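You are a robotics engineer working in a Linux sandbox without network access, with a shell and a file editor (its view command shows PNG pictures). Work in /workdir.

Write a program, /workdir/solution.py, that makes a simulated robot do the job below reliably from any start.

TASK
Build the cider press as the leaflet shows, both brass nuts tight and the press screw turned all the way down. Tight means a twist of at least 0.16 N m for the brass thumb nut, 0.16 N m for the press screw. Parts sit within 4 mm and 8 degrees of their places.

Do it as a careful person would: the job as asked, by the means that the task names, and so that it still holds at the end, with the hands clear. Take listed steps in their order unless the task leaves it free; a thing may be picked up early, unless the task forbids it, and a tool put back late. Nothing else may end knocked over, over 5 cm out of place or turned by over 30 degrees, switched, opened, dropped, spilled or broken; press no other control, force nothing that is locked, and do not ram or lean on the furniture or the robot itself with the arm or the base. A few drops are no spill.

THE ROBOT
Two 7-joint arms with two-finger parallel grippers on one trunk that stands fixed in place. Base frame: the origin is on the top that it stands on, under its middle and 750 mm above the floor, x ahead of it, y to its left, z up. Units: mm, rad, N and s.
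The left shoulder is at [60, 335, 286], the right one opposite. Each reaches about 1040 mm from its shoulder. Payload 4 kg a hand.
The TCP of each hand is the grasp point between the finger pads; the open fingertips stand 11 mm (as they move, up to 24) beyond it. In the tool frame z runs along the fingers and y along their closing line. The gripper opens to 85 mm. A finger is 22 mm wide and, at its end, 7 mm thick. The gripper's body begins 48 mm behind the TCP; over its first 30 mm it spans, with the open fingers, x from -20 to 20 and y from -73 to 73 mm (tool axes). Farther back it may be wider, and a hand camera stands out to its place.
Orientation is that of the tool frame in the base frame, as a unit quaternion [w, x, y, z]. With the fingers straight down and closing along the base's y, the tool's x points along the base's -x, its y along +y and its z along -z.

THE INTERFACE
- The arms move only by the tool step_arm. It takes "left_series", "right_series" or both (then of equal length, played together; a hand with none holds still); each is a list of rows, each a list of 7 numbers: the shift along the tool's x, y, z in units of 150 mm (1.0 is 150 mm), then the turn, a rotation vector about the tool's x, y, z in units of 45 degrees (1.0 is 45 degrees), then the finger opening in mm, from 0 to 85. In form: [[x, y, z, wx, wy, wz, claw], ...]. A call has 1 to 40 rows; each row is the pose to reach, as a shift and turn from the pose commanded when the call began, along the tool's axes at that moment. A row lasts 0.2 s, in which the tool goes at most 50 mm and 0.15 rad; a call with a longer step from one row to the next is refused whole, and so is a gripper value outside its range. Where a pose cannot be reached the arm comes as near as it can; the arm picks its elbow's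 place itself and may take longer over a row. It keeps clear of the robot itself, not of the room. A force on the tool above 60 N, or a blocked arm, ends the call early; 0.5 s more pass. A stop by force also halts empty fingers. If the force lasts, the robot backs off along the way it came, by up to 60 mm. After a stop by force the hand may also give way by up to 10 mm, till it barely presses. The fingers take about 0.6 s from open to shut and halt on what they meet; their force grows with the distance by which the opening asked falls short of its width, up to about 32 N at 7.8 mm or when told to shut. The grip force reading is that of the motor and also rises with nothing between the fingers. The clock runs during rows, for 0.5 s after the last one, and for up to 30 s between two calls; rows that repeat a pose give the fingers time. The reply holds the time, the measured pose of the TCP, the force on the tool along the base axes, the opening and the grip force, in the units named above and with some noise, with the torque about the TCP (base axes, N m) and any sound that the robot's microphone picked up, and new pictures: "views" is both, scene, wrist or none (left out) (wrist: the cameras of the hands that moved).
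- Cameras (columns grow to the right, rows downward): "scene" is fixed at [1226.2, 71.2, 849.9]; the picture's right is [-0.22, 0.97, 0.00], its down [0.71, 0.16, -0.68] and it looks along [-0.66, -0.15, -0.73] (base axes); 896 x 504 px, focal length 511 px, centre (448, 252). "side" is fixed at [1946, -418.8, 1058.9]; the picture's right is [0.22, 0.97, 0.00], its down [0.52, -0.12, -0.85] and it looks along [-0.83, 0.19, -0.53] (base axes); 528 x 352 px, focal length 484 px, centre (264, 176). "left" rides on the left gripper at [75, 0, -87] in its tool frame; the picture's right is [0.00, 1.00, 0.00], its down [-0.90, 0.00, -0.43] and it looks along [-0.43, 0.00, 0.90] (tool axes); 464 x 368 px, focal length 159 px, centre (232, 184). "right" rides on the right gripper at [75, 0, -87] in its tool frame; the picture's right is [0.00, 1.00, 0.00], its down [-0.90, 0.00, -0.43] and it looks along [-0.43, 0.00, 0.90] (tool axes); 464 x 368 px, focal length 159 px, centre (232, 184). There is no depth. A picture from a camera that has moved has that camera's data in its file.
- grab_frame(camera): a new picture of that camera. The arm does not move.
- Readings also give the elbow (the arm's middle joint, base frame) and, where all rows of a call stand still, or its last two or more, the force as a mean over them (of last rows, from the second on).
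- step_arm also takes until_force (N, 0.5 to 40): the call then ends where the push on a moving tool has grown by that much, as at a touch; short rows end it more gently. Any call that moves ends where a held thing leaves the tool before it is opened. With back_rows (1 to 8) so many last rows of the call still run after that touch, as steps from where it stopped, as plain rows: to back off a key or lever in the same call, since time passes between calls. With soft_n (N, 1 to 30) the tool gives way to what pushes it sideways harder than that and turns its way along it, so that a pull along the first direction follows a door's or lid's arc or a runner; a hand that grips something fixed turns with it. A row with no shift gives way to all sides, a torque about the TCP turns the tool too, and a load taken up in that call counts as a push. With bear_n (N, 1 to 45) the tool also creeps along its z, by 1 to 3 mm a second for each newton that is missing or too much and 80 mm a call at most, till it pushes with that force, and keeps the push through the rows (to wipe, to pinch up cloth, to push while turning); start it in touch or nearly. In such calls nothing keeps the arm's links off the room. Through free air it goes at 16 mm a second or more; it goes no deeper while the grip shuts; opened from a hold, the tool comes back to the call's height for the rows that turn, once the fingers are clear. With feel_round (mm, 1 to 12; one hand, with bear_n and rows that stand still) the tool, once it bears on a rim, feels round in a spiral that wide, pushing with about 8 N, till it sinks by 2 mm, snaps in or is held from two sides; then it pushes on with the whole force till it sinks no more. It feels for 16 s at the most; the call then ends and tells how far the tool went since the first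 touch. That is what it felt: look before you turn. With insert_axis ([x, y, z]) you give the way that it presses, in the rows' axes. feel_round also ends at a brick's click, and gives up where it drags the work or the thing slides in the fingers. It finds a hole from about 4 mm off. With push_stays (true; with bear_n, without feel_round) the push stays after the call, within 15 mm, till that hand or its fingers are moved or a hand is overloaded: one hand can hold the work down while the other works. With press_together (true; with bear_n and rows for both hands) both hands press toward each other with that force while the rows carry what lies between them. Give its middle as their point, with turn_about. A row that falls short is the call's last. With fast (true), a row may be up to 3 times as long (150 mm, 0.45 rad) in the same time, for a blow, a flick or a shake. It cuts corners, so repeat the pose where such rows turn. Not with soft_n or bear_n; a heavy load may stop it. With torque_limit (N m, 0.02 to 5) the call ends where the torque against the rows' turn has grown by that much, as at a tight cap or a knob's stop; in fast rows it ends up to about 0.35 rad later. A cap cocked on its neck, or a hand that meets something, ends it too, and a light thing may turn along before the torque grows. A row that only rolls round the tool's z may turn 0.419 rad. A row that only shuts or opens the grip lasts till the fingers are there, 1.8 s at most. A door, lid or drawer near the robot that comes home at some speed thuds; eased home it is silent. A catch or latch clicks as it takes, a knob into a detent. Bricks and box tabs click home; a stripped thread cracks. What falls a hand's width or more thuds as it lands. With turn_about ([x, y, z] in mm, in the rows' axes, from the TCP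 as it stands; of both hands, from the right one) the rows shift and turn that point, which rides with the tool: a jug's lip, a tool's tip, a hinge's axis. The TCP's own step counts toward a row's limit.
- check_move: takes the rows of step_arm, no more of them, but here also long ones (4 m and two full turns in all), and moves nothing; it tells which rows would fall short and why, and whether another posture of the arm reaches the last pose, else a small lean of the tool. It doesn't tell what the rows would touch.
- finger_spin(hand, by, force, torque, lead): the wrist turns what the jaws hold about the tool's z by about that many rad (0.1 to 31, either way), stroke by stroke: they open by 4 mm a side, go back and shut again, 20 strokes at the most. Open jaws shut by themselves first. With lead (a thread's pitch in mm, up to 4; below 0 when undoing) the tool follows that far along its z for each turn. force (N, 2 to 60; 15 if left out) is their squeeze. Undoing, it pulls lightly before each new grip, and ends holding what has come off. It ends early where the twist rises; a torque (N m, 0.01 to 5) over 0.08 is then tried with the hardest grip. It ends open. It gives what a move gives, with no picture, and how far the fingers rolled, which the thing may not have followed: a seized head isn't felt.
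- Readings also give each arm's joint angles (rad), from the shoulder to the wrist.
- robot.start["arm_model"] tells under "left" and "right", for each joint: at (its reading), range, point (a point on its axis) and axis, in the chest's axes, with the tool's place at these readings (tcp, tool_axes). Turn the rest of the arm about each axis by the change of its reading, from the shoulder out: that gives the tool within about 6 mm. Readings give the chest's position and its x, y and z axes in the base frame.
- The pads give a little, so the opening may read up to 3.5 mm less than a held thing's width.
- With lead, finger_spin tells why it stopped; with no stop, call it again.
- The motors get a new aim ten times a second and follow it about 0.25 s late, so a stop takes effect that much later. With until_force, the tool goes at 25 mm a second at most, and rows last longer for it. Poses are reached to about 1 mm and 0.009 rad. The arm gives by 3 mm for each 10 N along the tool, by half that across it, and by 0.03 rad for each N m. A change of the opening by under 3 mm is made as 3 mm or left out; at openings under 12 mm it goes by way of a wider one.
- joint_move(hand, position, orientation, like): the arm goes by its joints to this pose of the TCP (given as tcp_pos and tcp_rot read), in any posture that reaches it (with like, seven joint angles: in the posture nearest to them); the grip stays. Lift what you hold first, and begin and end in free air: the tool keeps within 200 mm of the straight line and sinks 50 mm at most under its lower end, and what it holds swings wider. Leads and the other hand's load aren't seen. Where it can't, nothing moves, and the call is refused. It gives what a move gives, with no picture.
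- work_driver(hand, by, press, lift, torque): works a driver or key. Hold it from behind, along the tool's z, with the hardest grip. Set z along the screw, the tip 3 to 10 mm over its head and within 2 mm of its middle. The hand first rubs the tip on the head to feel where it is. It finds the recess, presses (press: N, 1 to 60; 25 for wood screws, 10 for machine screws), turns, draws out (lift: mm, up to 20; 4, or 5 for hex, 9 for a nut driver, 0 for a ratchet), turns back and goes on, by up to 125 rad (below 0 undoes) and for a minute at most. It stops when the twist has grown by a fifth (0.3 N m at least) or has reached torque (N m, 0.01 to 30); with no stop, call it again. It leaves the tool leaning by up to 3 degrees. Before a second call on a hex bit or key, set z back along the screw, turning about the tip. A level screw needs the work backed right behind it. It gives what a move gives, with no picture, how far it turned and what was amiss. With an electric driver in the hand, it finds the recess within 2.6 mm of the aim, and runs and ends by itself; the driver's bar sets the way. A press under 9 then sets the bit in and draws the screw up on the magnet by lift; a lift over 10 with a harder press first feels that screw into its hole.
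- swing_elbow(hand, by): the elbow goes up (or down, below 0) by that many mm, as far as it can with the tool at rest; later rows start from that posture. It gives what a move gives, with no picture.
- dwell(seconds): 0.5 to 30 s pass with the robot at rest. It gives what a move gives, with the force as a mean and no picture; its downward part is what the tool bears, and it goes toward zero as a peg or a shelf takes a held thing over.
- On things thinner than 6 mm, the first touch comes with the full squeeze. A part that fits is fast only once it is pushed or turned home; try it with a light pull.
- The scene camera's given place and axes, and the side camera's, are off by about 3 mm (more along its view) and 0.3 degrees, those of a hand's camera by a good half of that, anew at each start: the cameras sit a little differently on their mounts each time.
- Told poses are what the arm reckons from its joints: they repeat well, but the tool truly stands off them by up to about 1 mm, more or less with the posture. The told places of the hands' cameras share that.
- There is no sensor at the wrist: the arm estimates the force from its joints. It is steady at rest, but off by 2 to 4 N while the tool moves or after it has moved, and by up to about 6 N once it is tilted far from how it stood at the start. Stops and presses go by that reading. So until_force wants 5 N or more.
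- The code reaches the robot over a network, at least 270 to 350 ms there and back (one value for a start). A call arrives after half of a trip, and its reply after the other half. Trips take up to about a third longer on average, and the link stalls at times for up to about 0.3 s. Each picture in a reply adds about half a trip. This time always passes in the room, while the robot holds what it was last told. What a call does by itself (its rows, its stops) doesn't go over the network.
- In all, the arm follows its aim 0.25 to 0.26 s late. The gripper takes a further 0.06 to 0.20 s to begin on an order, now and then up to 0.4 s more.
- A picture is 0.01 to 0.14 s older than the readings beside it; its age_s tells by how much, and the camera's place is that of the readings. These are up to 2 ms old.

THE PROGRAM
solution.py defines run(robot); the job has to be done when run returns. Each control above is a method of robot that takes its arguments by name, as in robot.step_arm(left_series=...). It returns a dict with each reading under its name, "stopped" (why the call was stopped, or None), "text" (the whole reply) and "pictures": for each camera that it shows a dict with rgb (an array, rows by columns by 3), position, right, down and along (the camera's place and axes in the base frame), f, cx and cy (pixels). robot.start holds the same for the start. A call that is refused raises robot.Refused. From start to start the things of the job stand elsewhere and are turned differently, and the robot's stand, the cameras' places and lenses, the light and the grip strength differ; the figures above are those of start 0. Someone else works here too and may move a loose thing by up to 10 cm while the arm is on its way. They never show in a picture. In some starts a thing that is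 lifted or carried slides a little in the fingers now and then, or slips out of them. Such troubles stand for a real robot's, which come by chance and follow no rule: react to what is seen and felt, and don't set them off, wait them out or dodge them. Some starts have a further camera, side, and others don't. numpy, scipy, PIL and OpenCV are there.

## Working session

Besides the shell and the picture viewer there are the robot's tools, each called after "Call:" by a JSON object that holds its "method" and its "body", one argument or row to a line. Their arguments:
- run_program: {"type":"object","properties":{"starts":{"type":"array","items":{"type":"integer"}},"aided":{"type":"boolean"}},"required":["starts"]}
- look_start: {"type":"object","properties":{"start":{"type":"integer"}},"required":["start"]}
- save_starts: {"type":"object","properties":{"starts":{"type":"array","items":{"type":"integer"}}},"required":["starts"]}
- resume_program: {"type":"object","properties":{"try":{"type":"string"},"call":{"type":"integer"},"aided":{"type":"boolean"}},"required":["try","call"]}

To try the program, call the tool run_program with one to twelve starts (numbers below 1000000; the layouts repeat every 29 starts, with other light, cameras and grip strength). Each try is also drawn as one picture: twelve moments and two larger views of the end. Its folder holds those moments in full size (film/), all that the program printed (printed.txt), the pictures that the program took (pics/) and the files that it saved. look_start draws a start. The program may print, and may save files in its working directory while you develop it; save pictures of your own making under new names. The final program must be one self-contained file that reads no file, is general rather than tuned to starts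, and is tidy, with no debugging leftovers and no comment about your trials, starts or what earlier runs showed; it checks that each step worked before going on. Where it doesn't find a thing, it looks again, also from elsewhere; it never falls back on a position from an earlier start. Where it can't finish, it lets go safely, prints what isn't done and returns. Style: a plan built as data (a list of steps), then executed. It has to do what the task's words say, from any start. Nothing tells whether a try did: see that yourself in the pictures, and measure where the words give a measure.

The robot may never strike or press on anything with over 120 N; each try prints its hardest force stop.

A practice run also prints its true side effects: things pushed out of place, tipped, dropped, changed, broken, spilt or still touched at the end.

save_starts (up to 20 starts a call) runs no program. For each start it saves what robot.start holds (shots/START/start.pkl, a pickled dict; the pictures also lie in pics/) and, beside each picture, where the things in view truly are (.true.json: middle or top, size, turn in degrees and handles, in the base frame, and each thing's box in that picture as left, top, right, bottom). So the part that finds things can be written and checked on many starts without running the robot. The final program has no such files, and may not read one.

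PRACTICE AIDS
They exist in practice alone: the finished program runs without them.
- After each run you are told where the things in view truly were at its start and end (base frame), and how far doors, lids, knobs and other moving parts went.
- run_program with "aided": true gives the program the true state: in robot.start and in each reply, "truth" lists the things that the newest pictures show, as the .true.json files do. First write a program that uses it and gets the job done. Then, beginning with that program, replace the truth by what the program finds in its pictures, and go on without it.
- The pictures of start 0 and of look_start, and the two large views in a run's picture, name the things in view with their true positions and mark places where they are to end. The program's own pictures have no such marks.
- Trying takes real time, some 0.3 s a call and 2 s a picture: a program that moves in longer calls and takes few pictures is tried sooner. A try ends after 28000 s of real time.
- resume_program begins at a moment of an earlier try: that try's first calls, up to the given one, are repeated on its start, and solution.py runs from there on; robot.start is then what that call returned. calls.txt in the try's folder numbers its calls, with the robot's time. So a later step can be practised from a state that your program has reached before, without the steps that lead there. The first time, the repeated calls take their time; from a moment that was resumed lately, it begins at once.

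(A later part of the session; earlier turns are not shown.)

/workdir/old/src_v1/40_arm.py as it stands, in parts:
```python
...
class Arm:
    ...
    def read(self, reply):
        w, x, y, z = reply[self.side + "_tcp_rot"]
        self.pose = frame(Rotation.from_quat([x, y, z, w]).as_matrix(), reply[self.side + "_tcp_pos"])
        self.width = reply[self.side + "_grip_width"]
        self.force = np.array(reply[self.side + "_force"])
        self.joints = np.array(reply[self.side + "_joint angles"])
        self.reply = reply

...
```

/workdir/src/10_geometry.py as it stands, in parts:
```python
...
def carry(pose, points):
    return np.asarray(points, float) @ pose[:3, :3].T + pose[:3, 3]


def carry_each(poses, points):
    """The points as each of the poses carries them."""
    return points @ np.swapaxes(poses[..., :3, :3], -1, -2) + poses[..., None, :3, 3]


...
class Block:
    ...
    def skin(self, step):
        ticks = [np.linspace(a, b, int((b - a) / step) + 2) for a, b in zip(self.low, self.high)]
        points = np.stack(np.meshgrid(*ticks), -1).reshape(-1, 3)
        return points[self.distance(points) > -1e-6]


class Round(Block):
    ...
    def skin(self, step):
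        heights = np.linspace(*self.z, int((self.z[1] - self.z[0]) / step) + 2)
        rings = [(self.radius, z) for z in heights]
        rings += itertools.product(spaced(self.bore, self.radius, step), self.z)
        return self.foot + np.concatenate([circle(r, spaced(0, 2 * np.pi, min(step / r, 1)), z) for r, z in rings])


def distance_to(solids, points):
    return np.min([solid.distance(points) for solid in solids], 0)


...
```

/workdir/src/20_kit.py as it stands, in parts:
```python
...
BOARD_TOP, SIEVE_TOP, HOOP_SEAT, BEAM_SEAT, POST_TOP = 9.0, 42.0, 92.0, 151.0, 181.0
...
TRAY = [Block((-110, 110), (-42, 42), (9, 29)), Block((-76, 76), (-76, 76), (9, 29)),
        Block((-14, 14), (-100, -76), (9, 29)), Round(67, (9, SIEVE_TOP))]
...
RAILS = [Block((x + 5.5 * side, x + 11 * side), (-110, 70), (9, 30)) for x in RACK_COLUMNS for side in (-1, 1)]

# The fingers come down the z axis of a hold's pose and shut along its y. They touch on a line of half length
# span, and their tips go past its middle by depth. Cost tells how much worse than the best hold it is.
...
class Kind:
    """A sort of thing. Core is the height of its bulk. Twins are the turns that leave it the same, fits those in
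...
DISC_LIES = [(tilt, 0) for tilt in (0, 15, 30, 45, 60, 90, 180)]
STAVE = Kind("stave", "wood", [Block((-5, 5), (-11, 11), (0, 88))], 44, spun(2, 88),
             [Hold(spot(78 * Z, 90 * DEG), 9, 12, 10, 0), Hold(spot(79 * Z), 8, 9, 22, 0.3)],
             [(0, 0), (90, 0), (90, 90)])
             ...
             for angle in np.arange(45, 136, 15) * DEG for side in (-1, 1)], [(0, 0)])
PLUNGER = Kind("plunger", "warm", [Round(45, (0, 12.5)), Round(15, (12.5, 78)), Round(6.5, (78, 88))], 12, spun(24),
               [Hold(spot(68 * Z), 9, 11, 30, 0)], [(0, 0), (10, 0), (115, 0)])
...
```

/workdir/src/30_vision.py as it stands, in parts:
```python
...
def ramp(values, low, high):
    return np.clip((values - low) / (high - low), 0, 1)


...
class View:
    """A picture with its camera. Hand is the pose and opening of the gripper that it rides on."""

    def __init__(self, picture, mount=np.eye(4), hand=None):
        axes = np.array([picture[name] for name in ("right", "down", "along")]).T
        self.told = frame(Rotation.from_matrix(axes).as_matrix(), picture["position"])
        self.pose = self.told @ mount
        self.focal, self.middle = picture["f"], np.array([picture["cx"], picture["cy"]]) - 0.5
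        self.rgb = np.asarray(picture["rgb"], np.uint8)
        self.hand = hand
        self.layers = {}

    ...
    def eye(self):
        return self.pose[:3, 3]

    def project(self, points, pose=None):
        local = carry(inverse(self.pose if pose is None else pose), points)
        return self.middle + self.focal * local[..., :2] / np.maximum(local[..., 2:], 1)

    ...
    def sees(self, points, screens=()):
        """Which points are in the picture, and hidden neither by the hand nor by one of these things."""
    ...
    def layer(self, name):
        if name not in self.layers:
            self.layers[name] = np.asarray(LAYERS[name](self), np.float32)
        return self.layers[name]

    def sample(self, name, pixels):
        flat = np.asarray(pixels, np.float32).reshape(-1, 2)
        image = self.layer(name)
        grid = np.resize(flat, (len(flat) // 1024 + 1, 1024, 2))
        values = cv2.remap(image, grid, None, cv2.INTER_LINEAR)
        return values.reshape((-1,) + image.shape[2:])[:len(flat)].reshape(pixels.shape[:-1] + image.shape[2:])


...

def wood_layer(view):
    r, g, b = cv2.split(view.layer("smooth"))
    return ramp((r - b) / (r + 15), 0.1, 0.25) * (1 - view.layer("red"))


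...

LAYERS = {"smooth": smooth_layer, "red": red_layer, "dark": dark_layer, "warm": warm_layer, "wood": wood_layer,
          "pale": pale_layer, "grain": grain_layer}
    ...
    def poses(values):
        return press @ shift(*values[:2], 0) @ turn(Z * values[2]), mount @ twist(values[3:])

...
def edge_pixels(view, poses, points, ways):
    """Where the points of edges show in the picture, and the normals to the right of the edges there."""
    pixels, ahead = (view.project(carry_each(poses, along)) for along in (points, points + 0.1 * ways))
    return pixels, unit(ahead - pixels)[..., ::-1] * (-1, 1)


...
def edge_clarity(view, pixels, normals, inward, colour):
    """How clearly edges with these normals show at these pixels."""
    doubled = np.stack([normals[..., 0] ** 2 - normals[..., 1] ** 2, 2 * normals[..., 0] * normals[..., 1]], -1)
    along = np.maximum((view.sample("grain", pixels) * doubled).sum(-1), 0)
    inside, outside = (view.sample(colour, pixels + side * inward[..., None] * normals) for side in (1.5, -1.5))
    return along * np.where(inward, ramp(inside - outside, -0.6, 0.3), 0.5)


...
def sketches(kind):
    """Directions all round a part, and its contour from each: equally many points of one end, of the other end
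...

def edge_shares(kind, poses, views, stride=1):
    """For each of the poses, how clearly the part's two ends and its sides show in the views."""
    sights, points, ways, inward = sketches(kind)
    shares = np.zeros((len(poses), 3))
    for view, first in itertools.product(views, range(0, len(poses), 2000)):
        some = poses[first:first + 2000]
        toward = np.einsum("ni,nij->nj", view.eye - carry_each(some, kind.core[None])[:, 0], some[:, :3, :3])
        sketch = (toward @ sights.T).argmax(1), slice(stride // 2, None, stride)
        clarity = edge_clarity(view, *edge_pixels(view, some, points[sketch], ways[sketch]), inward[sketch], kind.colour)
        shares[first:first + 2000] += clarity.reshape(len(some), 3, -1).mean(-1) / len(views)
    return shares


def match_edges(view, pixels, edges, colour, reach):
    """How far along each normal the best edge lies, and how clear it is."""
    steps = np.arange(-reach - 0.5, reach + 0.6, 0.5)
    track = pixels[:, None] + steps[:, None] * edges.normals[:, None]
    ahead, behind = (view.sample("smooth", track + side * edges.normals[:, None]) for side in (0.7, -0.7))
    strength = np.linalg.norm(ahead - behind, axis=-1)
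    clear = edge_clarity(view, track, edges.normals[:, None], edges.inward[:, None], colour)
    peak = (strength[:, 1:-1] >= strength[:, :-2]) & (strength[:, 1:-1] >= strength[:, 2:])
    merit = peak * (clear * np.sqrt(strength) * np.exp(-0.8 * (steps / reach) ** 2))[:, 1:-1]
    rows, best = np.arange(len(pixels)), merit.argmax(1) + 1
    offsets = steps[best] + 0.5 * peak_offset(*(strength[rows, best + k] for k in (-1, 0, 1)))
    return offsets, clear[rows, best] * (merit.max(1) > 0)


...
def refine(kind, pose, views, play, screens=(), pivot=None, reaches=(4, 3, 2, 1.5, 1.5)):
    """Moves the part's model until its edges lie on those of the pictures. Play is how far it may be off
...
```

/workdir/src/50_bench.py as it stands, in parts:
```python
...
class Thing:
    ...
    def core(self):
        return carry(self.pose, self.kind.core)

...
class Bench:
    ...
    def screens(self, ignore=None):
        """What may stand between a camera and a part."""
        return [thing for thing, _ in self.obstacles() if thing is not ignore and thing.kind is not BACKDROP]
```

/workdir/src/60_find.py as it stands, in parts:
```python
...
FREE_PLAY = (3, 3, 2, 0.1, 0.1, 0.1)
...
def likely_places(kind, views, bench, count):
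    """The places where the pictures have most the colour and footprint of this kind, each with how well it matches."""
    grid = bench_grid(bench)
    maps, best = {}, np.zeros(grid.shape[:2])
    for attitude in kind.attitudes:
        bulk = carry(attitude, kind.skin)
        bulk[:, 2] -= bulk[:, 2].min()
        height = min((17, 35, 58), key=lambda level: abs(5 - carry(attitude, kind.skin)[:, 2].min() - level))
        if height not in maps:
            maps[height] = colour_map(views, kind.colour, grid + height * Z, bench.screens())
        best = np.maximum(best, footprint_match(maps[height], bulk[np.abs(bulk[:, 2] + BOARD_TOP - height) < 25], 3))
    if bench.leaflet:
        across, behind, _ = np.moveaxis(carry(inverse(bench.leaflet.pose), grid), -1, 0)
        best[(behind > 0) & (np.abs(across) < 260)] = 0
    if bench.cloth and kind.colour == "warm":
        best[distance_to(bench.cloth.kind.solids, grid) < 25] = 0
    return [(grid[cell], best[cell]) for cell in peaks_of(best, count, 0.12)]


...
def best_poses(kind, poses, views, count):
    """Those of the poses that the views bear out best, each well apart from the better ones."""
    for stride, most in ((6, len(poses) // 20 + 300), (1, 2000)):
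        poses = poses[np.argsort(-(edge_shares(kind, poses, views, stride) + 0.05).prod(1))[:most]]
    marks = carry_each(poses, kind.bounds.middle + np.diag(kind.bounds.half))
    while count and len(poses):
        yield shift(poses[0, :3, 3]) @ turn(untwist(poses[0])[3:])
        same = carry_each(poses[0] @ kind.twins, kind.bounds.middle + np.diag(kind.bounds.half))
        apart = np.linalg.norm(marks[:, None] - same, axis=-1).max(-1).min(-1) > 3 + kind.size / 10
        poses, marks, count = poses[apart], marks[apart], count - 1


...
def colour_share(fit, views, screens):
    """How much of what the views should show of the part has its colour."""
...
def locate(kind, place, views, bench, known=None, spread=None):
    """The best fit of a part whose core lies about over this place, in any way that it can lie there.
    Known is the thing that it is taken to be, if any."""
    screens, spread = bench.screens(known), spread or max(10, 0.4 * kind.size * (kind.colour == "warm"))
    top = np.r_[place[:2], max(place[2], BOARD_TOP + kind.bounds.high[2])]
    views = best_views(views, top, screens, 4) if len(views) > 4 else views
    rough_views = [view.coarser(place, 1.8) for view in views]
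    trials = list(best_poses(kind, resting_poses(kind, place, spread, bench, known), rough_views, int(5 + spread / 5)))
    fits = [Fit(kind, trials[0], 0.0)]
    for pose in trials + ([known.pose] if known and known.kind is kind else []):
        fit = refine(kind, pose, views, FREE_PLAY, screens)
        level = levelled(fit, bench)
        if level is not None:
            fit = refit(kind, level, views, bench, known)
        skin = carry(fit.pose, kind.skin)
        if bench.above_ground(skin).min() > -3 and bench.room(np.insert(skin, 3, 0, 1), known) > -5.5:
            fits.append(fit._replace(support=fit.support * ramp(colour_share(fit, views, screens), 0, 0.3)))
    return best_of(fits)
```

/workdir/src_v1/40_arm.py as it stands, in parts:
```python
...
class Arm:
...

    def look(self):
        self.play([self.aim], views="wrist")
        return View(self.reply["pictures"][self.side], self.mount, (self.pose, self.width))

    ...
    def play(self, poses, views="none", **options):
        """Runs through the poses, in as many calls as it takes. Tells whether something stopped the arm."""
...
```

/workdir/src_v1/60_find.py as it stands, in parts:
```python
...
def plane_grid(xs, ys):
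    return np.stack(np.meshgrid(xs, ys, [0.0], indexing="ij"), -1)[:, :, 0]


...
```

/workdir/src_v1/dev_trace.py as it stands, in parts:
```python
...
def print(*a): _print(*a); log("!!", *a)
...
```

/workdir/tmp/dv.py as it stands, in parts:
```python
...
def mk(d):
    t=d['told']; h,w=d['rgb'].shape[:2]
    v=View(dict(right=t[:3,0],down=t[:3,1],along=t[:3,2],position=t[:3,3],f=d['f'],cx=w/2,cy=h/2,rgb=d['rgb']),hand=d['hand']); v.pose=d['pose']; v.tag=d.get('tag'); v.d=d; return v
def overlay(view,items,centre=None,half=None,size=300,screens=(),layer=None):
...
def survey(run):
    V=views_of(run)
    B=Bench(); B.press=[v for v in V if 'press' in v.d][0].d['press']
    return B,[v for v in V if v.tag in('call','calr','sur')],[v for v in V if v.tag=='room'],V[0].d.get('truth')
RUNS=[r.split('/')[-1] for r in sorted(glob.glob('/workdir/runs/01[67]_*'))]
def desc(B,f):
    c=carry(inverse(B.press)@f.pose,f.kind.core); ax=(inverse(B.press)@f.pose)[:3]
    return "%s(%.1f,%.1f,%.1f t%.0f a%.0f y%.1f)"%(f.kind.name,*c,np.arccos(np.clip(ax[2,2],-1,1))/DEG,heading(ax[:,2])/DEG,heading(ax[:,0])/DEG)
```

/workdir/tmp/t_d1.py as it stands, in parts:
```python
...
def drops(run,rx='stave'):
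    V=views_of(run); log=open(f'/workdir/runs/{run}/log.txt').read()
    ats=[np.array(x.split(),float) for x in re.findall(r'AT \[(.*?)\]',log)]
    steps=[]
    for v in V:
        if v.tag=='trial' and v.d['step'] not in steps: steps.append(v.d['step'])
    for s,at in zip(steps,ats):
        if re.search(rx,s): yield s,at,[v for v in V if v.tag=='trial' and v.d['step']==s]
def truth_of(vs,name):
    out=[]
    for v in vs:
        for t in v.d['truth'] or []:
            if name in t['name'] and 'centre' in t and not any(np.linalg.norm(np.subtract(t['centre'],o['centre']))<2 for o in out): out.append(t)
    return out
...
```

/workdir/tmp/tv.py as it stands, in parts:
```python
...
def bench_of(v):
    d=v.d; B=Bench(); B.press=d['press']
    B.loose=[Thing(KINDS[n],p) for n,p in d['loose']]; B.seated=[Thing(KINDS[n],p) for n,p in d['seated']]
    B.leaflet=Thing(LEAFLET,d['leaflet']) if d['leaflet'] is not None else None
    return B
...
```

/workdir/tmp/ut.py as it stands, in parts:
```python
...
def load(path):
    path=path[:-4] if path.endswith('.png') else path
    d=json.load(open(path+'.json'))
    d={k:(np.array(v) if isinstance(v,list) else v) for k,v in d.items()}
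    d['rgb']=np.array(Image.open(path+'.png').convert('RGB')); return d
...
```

```bash
cd /workdir && python - <<'E'
def sub(f,a,b,n=1):
    s=open(f).read(); assert s.count(a)>=1,(f,a); open(f,'w').write(s.replace(a,b,n))
K='src/20_kit.py'; V='src/30_vision.py'; B='src/50_bench.py'; F='src/60_find.py'
sub(K,'Kind("stave", "wood"','Kind("stave", "oak"')
sub(K,'Kind("plunger", "warm"','Kind("plunger", "oak"')
sub(K,'''# The fingers come down''','''BARE_BOARD = plane_grid(np.arange(-390, 391, 15), np.arange(-145, 126, 15)).reshape(-1, 3) + BOARD_TOP * Z
BARE_BOARD = BARE_BOARD[distance_to(TRAY + RAILS, BARE_BOARD) > 12]

# The fingers come down''')
sub(V,'''def wood_layer(view):
    r, g, b = cv2.split(view.layer("smooth"))
    return ramp((r - b) / (r + 15), 0.1, 0.25) * (1 - view.layer("red"))
''','''def oak_layer(view):
    """Oak is redder for its brightness than the pine board in the same picture."""
    board = carry(view.press, BARE_BOARD)
    pine = view.sample("smooth", view.project(board[view.sees(board)]))
    if len(pine) < 20:
        return view.layer("warm")
    pine = np.median(pine[pine[:, 1] >= np.median(pine[:, 1])], 0)
    r, g, b = cv2.split(view.layer("smooth") / (pine + 1))
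    return ramp(3.5 * r - 4.4 * g + b, 0.18, 0.3) * ramp(b / (r + 0.05), 1.2, 1.0) * (1 - view.layer("red"))
''')
sub(V,'"wood": wood_layer','"oak": oak_layer')
sub(V,'''    """A picture with its camera. Hand is the pose and opening of the gripper that it rides on."""

    def __init__(self, picture, mount=np.eye(4), hand=None):''','''    """A picture with its camera. Press is the pose of the press, as far as it is known,
    and hand the pose and opening of the gripper that the camera rides on."""

    def __init__(self, picture, press=None, hand=None, mount=np.eye(4)):''')
sub(V,"        self.hand = hand\n","        self.press, self.hand = press, hand\n")
sub('src/40_arm.py','''    def look(self):
        self.play([self.aim], views="wrist")
        return View(self.reply["pictures"][self.side], self.mount, (self.pose, self.width))''','''    def look(self, press):
        self.play([self.aim], views="wrist")
        return View(self.reply["pictures"][self.side], press, (self.pose, self.width), self.mount)''')
s=open(V).read()
a=s.index('def edge_shares'); b=s.index('def match_edges')
s=s[:a]+'''def likeness(kind, poses, views, stride=1):
    """For each of the poses, how clearly the views show both ends and the sides of the part, in its colour."""
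    sights, points, ways, inward = sketches(kind)
    shares = np.full((len(poses), 3), 0.03)
    for view, first in itertools.product(views, range(0, len(poses), 2000)):
        some = poses[first:first + 2000]
        toward = np.einsum("ni,nij->nj", view.eye - carry_each(some, kind.core[None])[:, 0], some[:, :3, :3])
        sketch = (toward @ sights.T).argmax(1), slice(stride // 2, None, stride)
        pixels, normals = edge_pixels(view, some, points[sketch], ways[sketch])
        colour = view.sample(kind.colour, pixels + 1.5 * inward[sketch][..., None] * normals)
        clarity = edge_clarity(view, pixels, normals, inward[sketch], kind.colour) * (0.2 + 0.8 * colour)
        shares[first:first + 2000] += clarity.reshape(len(some), 3, -1).mean(-1) / len(views)
    return np.cbrt(shares.prod(1))


'''+s[b:]
open(V,'w').write(s)
sub(F,"-(edge_shares(kind, poses, views, stride) + 0.05).prod(1))","-likeness(kind, poses, views, stride))")
sub(F,'''    for pose in trials + ([known.pose] if known and known.kind is kind else []):
        fit = refine(kind, pose, views, FREE_PLAY, screens)
''','''    for pose in trials + ([known.pose] if known and known.kind is kind else []):
        pose = refine(kind, pose, rough_views, FREE_PLAY, screens, reaches=(4, 3)).pose
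        fit = refine(kind, pose, views, FREE_PLAY, screens)
''')
sub(F,'0.4 * kind.size * (kind.colour == "warm")','0.4 * kind.size * (kind.colour == "oak")')
sub(F,'if bench.cloth and kind.colour == "warm":','if bench.cloth and kind.colour in ("warm", "oak"):')
sub('tmp/dv.py',"hand=d['hand']); v.pose","press=d.get('press'),hand=d['hand']); v.pose")
sub('tmp/dv.py',"    return B,[v for v in V if v.tag in('call'","    for v in V: v.press=B.press\n    return B,[v for v in V if v.tag in('call'")
E
cd tmp; cat > t_d3.py <<'E'
from t_d1 import *
import dv
TRUE=pickle.load(open('true_a.pkl','rb'))+pickle.load(open('true_b.pkl','rb'))
cor=STAVE.skin[[0,15,-1,-16]]
def dist(R,p): return np.linalg.norm(carry_each(R,cor)[:,None]-carry_each(p@STAVE.twins,cor),axis=-1).max(-1).min(-1)
GOT=[]
dv.best_of=lambda fits:(GOT.append(list(fits)),max(GOT[-1],key=lambda f:f.support))[1]
for run in sys.argv[1:]:
    prev=[]
    for s,at,vs in drops(run):
        B=bench_of(vs[0]); t=time.time()
        mine=[p for r,st,p in TRUE if r==run and st==s]
        if not mine: continue
        T=truth_of(vs,'stave'); c=carry(mine[0],STAVE.core)
        B.loose+=[Thing(STAVE,p) for p in prev+mine[1:] if min(np.linalg.norm(carry(p,STAVE.core)-x['centre']) for x in T)<4]; prev+=mine
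        at=at+(c-at)*.5*(1,1,0)
        locate(STAVE,at,vs,B,spread=100); F=GOT[-1][1:]
        if not F: print(run[-1],s[-2:],'nothing'); continue
        P=np.array([f.pose for f in F]); d=dist(P,mine[0]); m=likeness(STAVE,P,vs); sup=np.array([f.support for f in F]); col=np.array([colour_share(f,vs,B.screens()) for f in F])
        def show(mask):
            if not mask.any(): return '-'
            k=np.flatnonzero(mask)[(sup*m)[mask].argmax()]; return 's%.2f m%.2f c%.2f d%.0f'%(sup[k],m[k],col[k],d[k])
        print(run[-1],s[-2:],desc(B,Thing(STAVE,mine[0]))[5:].ljust(42),'T',show(d<5).ljust(22),'N',show((d>=5)&(d<25)).ljust(22),'F',show(d>=25).ljust(22),'%.0fs'%(time.time()-t))
E
(python t_d3.py 022_start0 022_start2 022_start5 > o1.txt 2>&1 &  python t_d3.py 022_start8 022_start3 > o2.txt 2>&1; wait); cat o1.txt o2.txt
```

```text
0  3 (-112.3,75.0,19.6 t90 a-95 y-5.0)          T s0.72 m0.37 c0.67 d0   N s0.42 m0.20 c0.67 d22  F s0.27 m0.19 c0.71 d95  15s
0  6 (-219.2,40.0,24.9 t79 a131 y151.6)         T s0.60 m0.51 c0.78 d3   N s0.46 m0.37 c0.79 d8   F s0.25 m0.22 c0.59 d149 14s
0  7 (-305.6,-55.0,20.0 t89 a89 y178.8)         T s0.67 m0.33 c0.77 d3   N -                      F s0.55 m0.51 c0.75 d166 14s
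0  9 (-257.9,19.4,52.7 t0 a33 y6.6)             T s0.46 m0.34 c0.68 d2   N s0.30 m0.21 c0.66 d5   F s0.48 m0.47 c0.77 d86  15s
0 10 (-193.1,-70.7,35.4 t79 a7 y9.2)            T -                      N -                      F s0.19 m0.22 c0.66 d111 13s
0 11 (-322.9,24.9,19.4 t90 a90 y-180.0)         T -                      N s0.62 m0.29 c0.75 d12  F s0.61 m0.38 c0.81 d140 14s
2  2 (13.7,-2.3,46.1 t90 a165 y-13.8)           T s0.66 m0.63 c0.79 d1   N s0.29 m0.41 c0.69 d8   F s0.43 m0.19 c0.53 d30  13s
2  6 (13.7,52.0,70.5 t1 a-77 y68.2)             T -                      N s0.37 m0.24 c0.68 d15  F s0.48 m0.49 c0.75 d101 15s
2  7 (-98.2,104.5,19.8 t90 a-112 y-22.5)        T s0.70 m0.43 c0.76 d1   N s0.40 m0.28 c0.63 d22  F s0.65 m0.42 c0.88 d192 14s
2 10 (-140.2,-52.4,52.4 t0 a-42 y49.1)          T s0.50 m0.49 c0.78 d1   N s0.30 m0.23 c0.60 d22  F s0.18 m0.28 c0.36 d91  14s
2 11 (-322.7,-23.2,52.7 t1 a16 y0.5)            T s0.41 m0.36 c0.80 d1   N s0.36 m0.25 c0.70 d21  F s0.40 m0.16 c0.31 d97  12s
2 12 (-322.4,-78.6,19.4 t90 a-90 y0.3)          T s0.63 m0.41 c0.64 d1   N s0.29 m0.22 c0.50 d24  F s0.49 m0.16 c0.49 d42  13s
5  2 (19.8,38.3,46.4 t90 a78 y94.5)             T s0.74 m0.52 c0.76 d1   N s0.40 m0.22 c0.73 d24  F s0.21 m0.30 c0.62 d92  7s
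5  3 (-39.5,45.2,47.0 t90 a-174 y123.6)         T s0.68 m0.60 c0.81 d0   N s0.50 m0.23 c0.77 d10  F s0.75 m0.58 c0.62 d110 8s
5  6 (-181.4,-28.3,13.8 t90 a166 y76.3)         T s0.61 m0.43 c0.67 d1   N s0.37 m0.21 c0.75 d20  F s0.37 m0.28 c0.64 d181 8s
5 10 (-165.1,-59.6,76.8 t0 a-31 y125.2)         T s0.51 m0.41 c0.80 d0   N s0.31 m0.23 c0.74 d8   F s0.51 m0.46 c0.81 d115 8s
5 11 (-104.3,-100.6,13.6 t90 a165 y-103.1)      T -                      N s0.60 m0.31 c0.63 d5   F s0.23 m0.20 c0.64 d171 8s
5 12 (24.3,38.0,46.4 t89 a78 y48.9)             T s0.75 m0.50 c0.82 d1   N s0.16 m0.17 c0.56 d23  F s0.29 m0.27 c0.72 d88  8s
8  3 (-27.7,95.3,32.1 t113 a85 y-84.0)          T s0.66 m0.53 c0.85 d1   N s0.40 m0.26 c0.86 d15  F s0.27 m0.14 c0.53 d96  15s
8  4 (4.5,2.5,46.5 t90 a16 y102.3)              T s0.69 m0.46 c0.72 d2   N s0.45 m0.37 c0.71 d10  F s0.37 m0.33 c0.73 d28  14s
8  6 (-182.1,11.6,20.1 t90 a169 y-101.1)        T s0.59 m0.47 c0.81 d1   N s0.47 m0.31 c0.75 d13  F s0.23 m0.20 c0.74 d31  14s
8  8 (-272.5,-37.9,66.8 t0 a38 y15.4)           T s0.41 m0.32 c0.77 d3   N -                      F s0.62 m0.37 c0.76 d128 14s
8  9 (-58.0,-21.0,48.4 t70 a5 y34.2)            T s0.58 m0.43 c0.89 d1   N s0.54 m0.35 c0.87 d9   F s0.54 m0.27 c0.80 d76  14s
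8 12 (-363.4,38.4,53.1 t0 a13 y-2.1)            T s0.27 m0.28 c0.70 d2   N s0.44 m0.23 c0.66 d21  F s0.41 m0.18 c0.31 d84  11s
3  1 (-238.5,-80.6,52.9 t1 a-83 y178.8)         T s0.43 m0.31 c0.62 d1   N s0.22 m0.20 c0.45 d22  F s0.24 m0.23 c0.51 d108 14s
3  3 (-234.4,41.1,52.7 t7 a-5 y-4.1)            T -                      N s0.25 m0.19 c0.70 d23  F s0.26 m0.21 c0.85 d26  14s
3  4 (-172.6,-34.6,52.9 t0 a132 y-171.4)        T s0.55 m0.43 c0.76 d1   N s0.30 m0.26 c0.72 d9   F s0.20 m0.18 c0.56 d100 15s
3  8 (-110.3,11.6,51.9 t19 a-29 y-29.1)         T s0.63 m0.31 c0.69 d0   N s0.28 m0.20 c0.58 d20  F s0.22 m0.24 c0.59 d69  13s
3 10 (-364.5,-78.8,52.7 t0 a122 y0.1)           T s0.43 m0.33 c0.56 d1   N -                      F s0.28 m0.12 c0.36 d41  13s
3 12 (-76.8,-14.4,70.7 t0 a-100 y-84.2)         T s0.56 m0.38 c0.66 d0   N s0.20 m0.15 c0.63 d16  F s0.27 m0.17 c0.35 d130 14s
```

```bash
cd /workdir && cat build.sh && wc -l src/*.py && cat src/10_geometry.py src/20_kit.py
```

```text
#!/bin/bash
cd /workdir; cat src/[1-9][0-9]_*.py $(for f in "$@"; do echo src/dev_$f.py; done) > solution.py; python -c "import ast;ast.parse(open('solution.py').read())"
  210 src/10_geometry.py
  126 src/20_kit.py
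  291 src/30_vision.py
  164 src/40_arm.py
   86 src/50_bench.py
  208 src/60_find.py
   94 src/65_grasp.py
  159 src/70_work.py
  257 src/80_build.py
   29 src/dev_common.py
   22 src/dev_drop.py
   25 src/dev_dropdata.py
   22 src/dev_survey.py
   81 src/dev_trace.py
 1774 total
import contextlib
import copy
import functools
import itertools
from collections import namedtuple

import cv2
import numpy as np
from scipy import ndimage, optimize
from scipy.spatial.transform import Rotation


class Trouble(Exception):
    """A step did not work out."""


class NoOutlook(Trouble):
    """No hand camera can be brought to see a place."""


# ---------------------------------------------------------------- geometry
# Poses are 4 x 4 matrices; lengths are in mm, angles in rad.

X, Y, Z = np.eye(3)
DEG = np.pi / 180


def frame(axes=None, origin=(0, 0, 0)):
    pose = np.eye(4)
    if axes is not None:
        pose[:3, :3] = axes
    pose[:3, 3] = origin
    return pose


def shift(*offset):
    return frame(None, np.ravel(offset))


def turn(vector):
    return frame(Rotation.from_rotvec(vector).as_matrix())


def spot(point, yaw=0.0):
    return shift(point) @ turn(Z * yaw)


def twist(values):
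    """The pose of a shift and a rotation vector, given as six numbers."""
    return shift(values[:3]) @ turn(values[3:])


def untwist(pose):
    return np.r_[pose[:3, 3], Rotation.from_matrix(pose[:3, :3]).as_rotvec()]


def inverse(pose):
    return frame(pose[:3, :3].T, -pose[:3, :3].T @ pose[:3, 3])


def carry(pose, points):
    return np.asarray(points, float) @ pose[:3, :3].T + pose[:3, 3]


def carry_each(poses, points):
    """The points as each of the poses carries them."""
    return points @ np.swapaxes(poses[..., :3, :3], -1, -2) + poses[..., None, :3, 3]


def unit(vectors):
    return vectors / (np.linalg.norm(vectors, axis=-1, keepdims=True) + 1e-12)


def angle_between(a, b):
    return np.arccos(np.clip((unit(a) * unit(b)).sum(-1), -1, 1))


def swing(a, b):
    """The shortest turn that takes direction a to direction b."""
    return turn(unit(np.cross(a, b)) * angle_between(a, b))


def heading(vector):
    return np.arctan2(vector[1], vector[0])


def all_round(count):
    return np.arange(count) * 2 * np.pi / count


def circle(radius, angles, z=0.0):
    angles = np.asarray(angles, float)
    return np.stack([radius * np.cos(angles), radius * np.sin(angles), np.full_like(angles, z)], -1)


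def pointing_down(yaw):
    """Fingers straight down, the camera's side of the hand toward yaw."""
    return turn(Z * yaw) @ turn(X * np.pi)


def spaced(low, high, step):
    """The middles of even pieces of about this size."""
    count = max(1, int(round((high - low) / step)))
    return low + (np.arange(count) + 0.5) * (high - low) / count


def plane_grid(xs, ys):
    return np.stack(np.meshgrid(xs, ys, [0.0], indexing="ij"), -1)[:, :, 0]


def slab_span(start, way, low, high):
    """Where rays enter and leave the layer between two values of a coordinate."""
    way = np.where(np.abs(way) < 1e-9, 1e-9, way)
    a, b = (low - start) / way, (high - start) / way
    return np.minimum(a, b), np.maximum(a, b)


class Block:
    """A box along the axes of its owner."""

    def __init__(self, x, y, z):
        self.low, self.high = np.sort(np.array([x, y, z], float)).T
        self.middle, self.half = (self.low + self.high) / 2, (self.high - self.low) / 2

    def within(self, other, gap):
        return np.all(np.abs(self.middle - other.middle) < self.half + other.half + gap)

    def distance(self, points):
        out = np.abs(points - self.middle) - self.half
        return np.linalg.norm(np.maximum(out, 0), axis=-1) + np.minimum(out.max(-1), 0)

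    def hides(self, points, eye, margin):
        enter, leave = slab_span(points, eye - points, self.low - margin, self.high + margin)
        return np.maximum(enter.max(1), 0) < np.minimum(leave.min(1), 1)

    def edges(self, eye, step):
        """Points on the edges, and the edges' directions there."""
        for axis in range(3):
            run = spaced(self.low[axis], self.high[axis], step)
            for corner in itertools.product((-1, 1), repeat=2):
                points = np.tile(self.middle + np.insert(corner, axis, 0) * self.half, (len(run), 1))
                points[:, axis] = run
                yield points, np.tile(np.eye(3)[axis], (len(run), 1))

    def skin(self, step):
        ticks = [np.linspace(a, b, int((b - a) / step) + 2) for a, b in zip(self.low, self.high)]
        points = np.stack(np.meshgrid(*ticks), -1).reshape(-1, 3)
        return points[self.distance(points) > -1e-6]


class Round(Block):
    """A cylinder along the z axis of its owner, bored through if bore is given."""

    def __init__(self, radius, z, at=(0, 0), bore=0.0):
        super().__init__((at[0] - radius, at[0] + radius), (at[1] - radius, at[1] + radius), z)
        self.radius, self.bore, self.z = radius, bore, z
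        self.foot = np.array([at[0], at[1], 0.0])

    def distance(self, points):
        local = points - self.foot
        out = np.hypot(local[..., 0], local[..., 1])
        side = np.maximum(out - self.radius, self.bore - out) if self.bore else out - self.radius
        end = np.maximum(self.z[0] - local[..., 2], local[..., 2] - self.z[1])
        return np.hypot(np.maximum(side, 0), np.maximum(end, 0)) + np.minimum(np.maximum(side, end), 0)

    def hides(self, points, eye, margin):
        start, way = points - self.foot, eye - points
        square = (way[:, :2] ** 2).sum(1) + 1e-9
        nearest = -(start[:, :2] * way[:, :2]).sum(1) / square
        miss = (start[:, :2] ** 2).sum(1) - nearest ** 2 * square
        outer, inner = (np.sqrt(np.maximum(r ** 2 - miss, 0) / square)
                        for r in (self.radius + margin, max(self.bore - margin, 0) if self.bore else 0))
        enter, leave = slab_span(start[:, 2], way[:, 2], self.z[0] - margin, self.z[1] + margin)
        enter = np.maximum(np.maximum(enter, nearest - outer), 0)
        leave = np.minimum(np.minimum(leave, nearest + outer), 1)
        return (enter < leave) & ((enter < nearest - inner) | (leave > nearest + inner))

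    def edges(self, eye, step):
        """Points on the rims and on the two outlines seen from the eye, and the directions there."""
        for radius, z in itertools.product(filter(None, (self.radius, self.bore)), self.z):
            angles = spaced(0, 2 * np.pi, min(step / radius, 0.5))
            yield self.foot + circle(radius, angles, z), circle(1, angles + np.pi / 2)
        toward = eye - self.foot
        if np.hypot(*toward[:2]) > self.radius:
            run = spaced(*self.z, step)[:, None] * Z
            for side in (-1, 1):
                angle = heading(toward) + side * np.arccos(self.radius / np.hypot(*toward[:2]))
                yield self.foot + circle(self.radius, angle) + run, np.tile(Z, (len(run), 1))

    def skin(self, step):
        heights = np.linspace(*self.z, int((self.z[1] - self.z[0]) / step) + 2)
        rings = [(self.radius, z) for z in heights]
        rings += itertools.product(spaced(self.bore, self.radius, step), self.z)
        return self.foot + np.concatenate([circle(r, spaced(0, 2 * np.pi, min(step / r, 1)), z) for r, z in rings])


def distance_to(solids, points):
    return np.min([solid.distance(points) for solid in solids], 0)


def hidden_by(solids, points, eye, margin):
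    return np.any([solid.hides(points, eye, margin) for solid in solids], 0)


def bounds_of(solids):
    return Block(*zip(np.min([solid.low for solid in solids], 0), np.max([solid.high for solid in solids], 0)))


def skin_of(solids, step):
    return np.concatenate([solid.skin(step) for solid in solids])


# ---------------------------------------------------------------- the hand

CAMERA_PLACE = np.array([75.0, 0.0, -87.0])
PAD_THICKNESS = 13.5
WRIST_SOLIDS = [Round(40, (-150, -92)), Round(46, (-330, -150)), Block((-58, -30), (-19, 19), (-119, -82)),
                Block((38, 101), (-21, 21), (-122, -79)), Block((35, 72), (-46, 46), (-180, -148))]


def fingertip(width):
    """How far the fingertips stand beyond the TCP at this opening."""
    return np.sqrt(57.15 ** 2 - (width / 2 - 6) ** 2) - 33.0


def finger_solids(width):
    gap, tip, span = width / 2, fingertip(width), 65 + 8 * width / 85
    solids = [Block((-19.5, 19.5), (-span, span), (-95, -46))]
    for side in (-1, 1):
        solids += [Block((-11, 11), (side * gap, side * (gap + PAD_THICKNESS)), (tip - 38, tip)),
                   Block((-14.5, 14.5), (side * gap, side * (gap + 31)), (tip - 52, tip - 36)),
                   Block((-19.5, 19.5), (side * 0.8 * gap, side * min(span, gap + 42)), (-47, tip - 50))]
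    return solids


@functools.lru_cache
def hand_skin(width):
    """Points on the hand, each with the room to keep round it as a fourth number."""
    wrist, fingers = skin_of(WRIST_SOLIDS, 13), skin_of(finger_solids(width), 5.5)
    return np.r_[np.insert(wrist, 3, 5.0, 1), np.insert(fingers, 3, 0.0, 1)]


# ---------------------------------------------------------------- the kit
# The press's frame lies on the table under the middle of the sieve plate, with x through
# the two posts and the spout toward -y. A loose part's frame lies in the middle of its foot.

BOARD_TOP, SIEVE_TOP, HOOP_SEAT, BEAM_SEAT, POST_TOP = 9.0, 42.0, 92.0, 151.0, 181.0
SLOT_ANGLES = all_round(12) + 15 * DEG
SLOT_RADIUS, SLOT_FLOOR = 53.0, 27.0
SIEVE_HOLES = np.concatenate([circle(radius, SLOT_ANGLES, SIEVE_TOP) for radius in (18, 34)])
POST_PLACES = ((-86.0, 0.0), (86.0, 0.0))
STAND_PLACE = (-165.0, -70.0)
RACK_COLUMNS = (-239, -281, -323, -365)
RACK_PLACES = [shift(x, y, BOARD_TOP) for x in RACK_COLUMNS for y in (-80, -20, 40)]

BOARD = Block((-400, 400), (-156, 134), (-50, BOARD_TOP))
TRAY = [Block((-110, 110), (-42, 42), (9, 29)), Block((-76, 76), (-76, 76), (9, 29)),
        Block((-14, 14), (-100, -76), (9, 29)), Round(67, (9, SIEVE_TOP))]
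TRAY += [Round(36, (9, 29), at) for at in itertools.product((-74, 74), (-41, 41))]
POSTS = [Round(radius, z, at) for at in POST_PLACES
         for radius, z in ((8, (22, HOOP_SEAT)), (6, (HOOP_SEAT, BEAM_SEAT)), (4, (BEAM_SEAT, POST_TOP)))]
STAND = [Round(15.5, (9, 36), STAND_PLACE, bore=6.75)]
RAILS = [Block((x + 5.5 * side, x + 11 * side), (-110, 70), (9, 30)) for x in RACK_COLUMNS for side in (-1, 1)]

BARE_BOARD = plane_grid(np.arange(-390, 391, 15), np.arange(-145, 126, 15)).reshape(-1, 3) + BOARD_TOP * Z
BARE_BOARD = BARE_BOARD[distance_to(TRAY + RAILS, BARE_BOARD) > 12]

# The fingers come down the z axis of a hold's pose and shut along its y. They touch on a line of half length
# span, and their tips go past its middle by depth. Cost tells how much worse than the best hold it is.
Hold = namedtuple("Hold", "pose span depth width cost")
PITH_DEPTH = 2.3


class Kind:
    """A sort of thing. Core is the height of its bulk. Twins are the turns that leave it the same, fits those in
    which its seat takes it. Lies are the tilts, each with a spin about its own axis (degrees), that it may rest in."""

    def __init__(self, name, colour, solids, core=0.0, twins=(np.eye(4),), holds=(), lies=(), fits=None):
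        self.name, self.colour, self.solids, self.holds = name, colour, solids, holds
        self.core, self.twins, self.fits = core * Z, np.array(twins), np.array(fits or twins)
        self.bounds = bounds_of(solids)
        self.size = np.linalg.norm(self.bounds.half)
        self.skin = skin_of(solids, 6)
        outward = [distance_to(solids, self.skin + axis) - distance_to(solids, self.skin - axis) for axis in (X, Y, Z)]
        self.pith = self.skin - PITH_DEPTH * np.clip(np.transpose(outward), -1, 1)
        self.attitudes = [attitude for tilt, spin in lies for attitude in self.lying(tilt * DEG, spin * DEG)]

    def lying(self, tilt, spin):
        """Its poses at this tilt and spin, facing all ways, with the core at the origin."""
        pose = turn(Y * tilt) @ turn(Z * spin) @ shift(-self.core)
        reach = np.linalg.norm(carry(pose, self.skin)[:, :2], axis=1).max()
        poses = []
        for yaw in all_round(12 * int(np.ceil(reach / 22))):
            turned = turn(Z * yaw) @ pose
            if all(np.abs(turned @ self.twins - other).max((1, 2)).min() > 0.01 for other in poses):
                poses.append(turned)
        return poses


def spun(count, flip_height=None):
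    """Even turns about z; with flip_height, the same again upside down."""
    flips = [np.eye(4)] + ([shift(0, 0, flip_height) @ turn(X * np.pi)] if flip_height else [])
    return [flip @ turn(Z * angle) for flip in flips for angle in all_round(count)]


DISC_LIES = [(tilt, 0) for tilt in (0, 15, 30, 45, 60, 90, 180)]
STAVE = Kind("stave", "oak", [Block((-5, 5), (-11, 11), (0, 88))], 44, spun(2, 88),
             [Hold(spot(78 * Z, 90 * DEG), 9, 12, 10, 0), Hold(spot(79 * Z), 8, 9, 22, 0.3)],
             [(0, 0), (90, 0), (90, 90)])
HOOP = Kind("hoop", "dark",
            [Round(66, (0, 16), bore=61)] + [Round(13.25, (0, 16), at, bore=6.45) for at in POST_PLACES]
            + [Block((63 * side, 76 * side), (-7.75, 7.75), (0, 16)) for side in (-1, 1)], 8, spun(2, 16),
            [Hold(spot(circle(63.5, angle, 8), angle + side * 90 * DEG), 7, 5, 6, abs(angle - 90 * DEG) / 3)
             for angle in np.arange(45, 136, 15) * DEG for side in (-1, 1)], [(0, 0)])
PLUNGER = Kind("plunger", "oak", [Round(45, (0, 12.5)), Round(15, (12.5, 78)), Round(6.5, (78, 88))], 12, spun(24),
               [Hold(spot(68 * Z), 9, 11, 30, 0)], [(0, 0), (10, 0), (115, 0)])
CAP = Kind("cap", "warm", [Round(16, (0, 16))], 8, spun(24), [Hold(spot(8 * Z), 7, 5.5, 32, 0)], DISC_LIES[:-1])
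BEAM = Kind("beam", "red",
            [Round(17, (0, 18), bore=7.75)] + [Round(12.75, (0, 14), at, bore=4.25) for at in POST_PLACES]
            + [Block((12 * side, 80 * side), (-10.75, 10.75), (0, 14)) for side in (-1, 1)], 9, spun(2),
            [Hold(spot(9 * Z), 8, 6.5, 34, 0)] + [Hold(spot((31, 0, 7), yaw), 6, 4.5, 21.5, 0.5) for yaw in (0, np.pi)],
            [(0, 0)])
NUT = Kind("nut", "warm", [Round(15, (4.5, 15.5), bore=4), Round(8, (0, 4.5), bore=4)], 10, spun(24),
           [Hold(spot(10 * Z), 5, 6.5, 28.5, 0)], DISC_LIES)
SCREW = Kind("screw", "dark",
             [Round(21, (46, 64))] + [Round(8, (46, 64), at[:2]) for at in circle(19, all_round(6))]
             + [Round(9.5, (32, 46)), Round(5, (0, 32))], 53, spun(6),
             [Hold(spot(55 * Z), 8, 9, 49, 0), Hold(spot(55 * Z, 90 * DEG), 8, 9, 54.5, 0.1)]
             + [Hold(shift(0, 19, 55) @ turn(-X * 90 * DEG) @ turn(Z * yaw), 4, 5, 18, 0.7) for yaw in (0, np.pi)],
             [(0, 0), (68, 30), (90, 30), (110, 30), (180, 0)], spun(24))

BASE = Kind("base", "red", TRAY + POSTS)
RACK = Kind("rack", None, RAILS + STAND)
LEAFLET_LEAN = turn(-X * 29.5 * DEG)
LEAFLET = Kind("leaflet", "pale", [Block((-210, 210), (0, 2), (0, 302))])
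BACKDROP = Kind("backdrop", None, [Block((-450, 450), (0, 60), (0, 302))])
```

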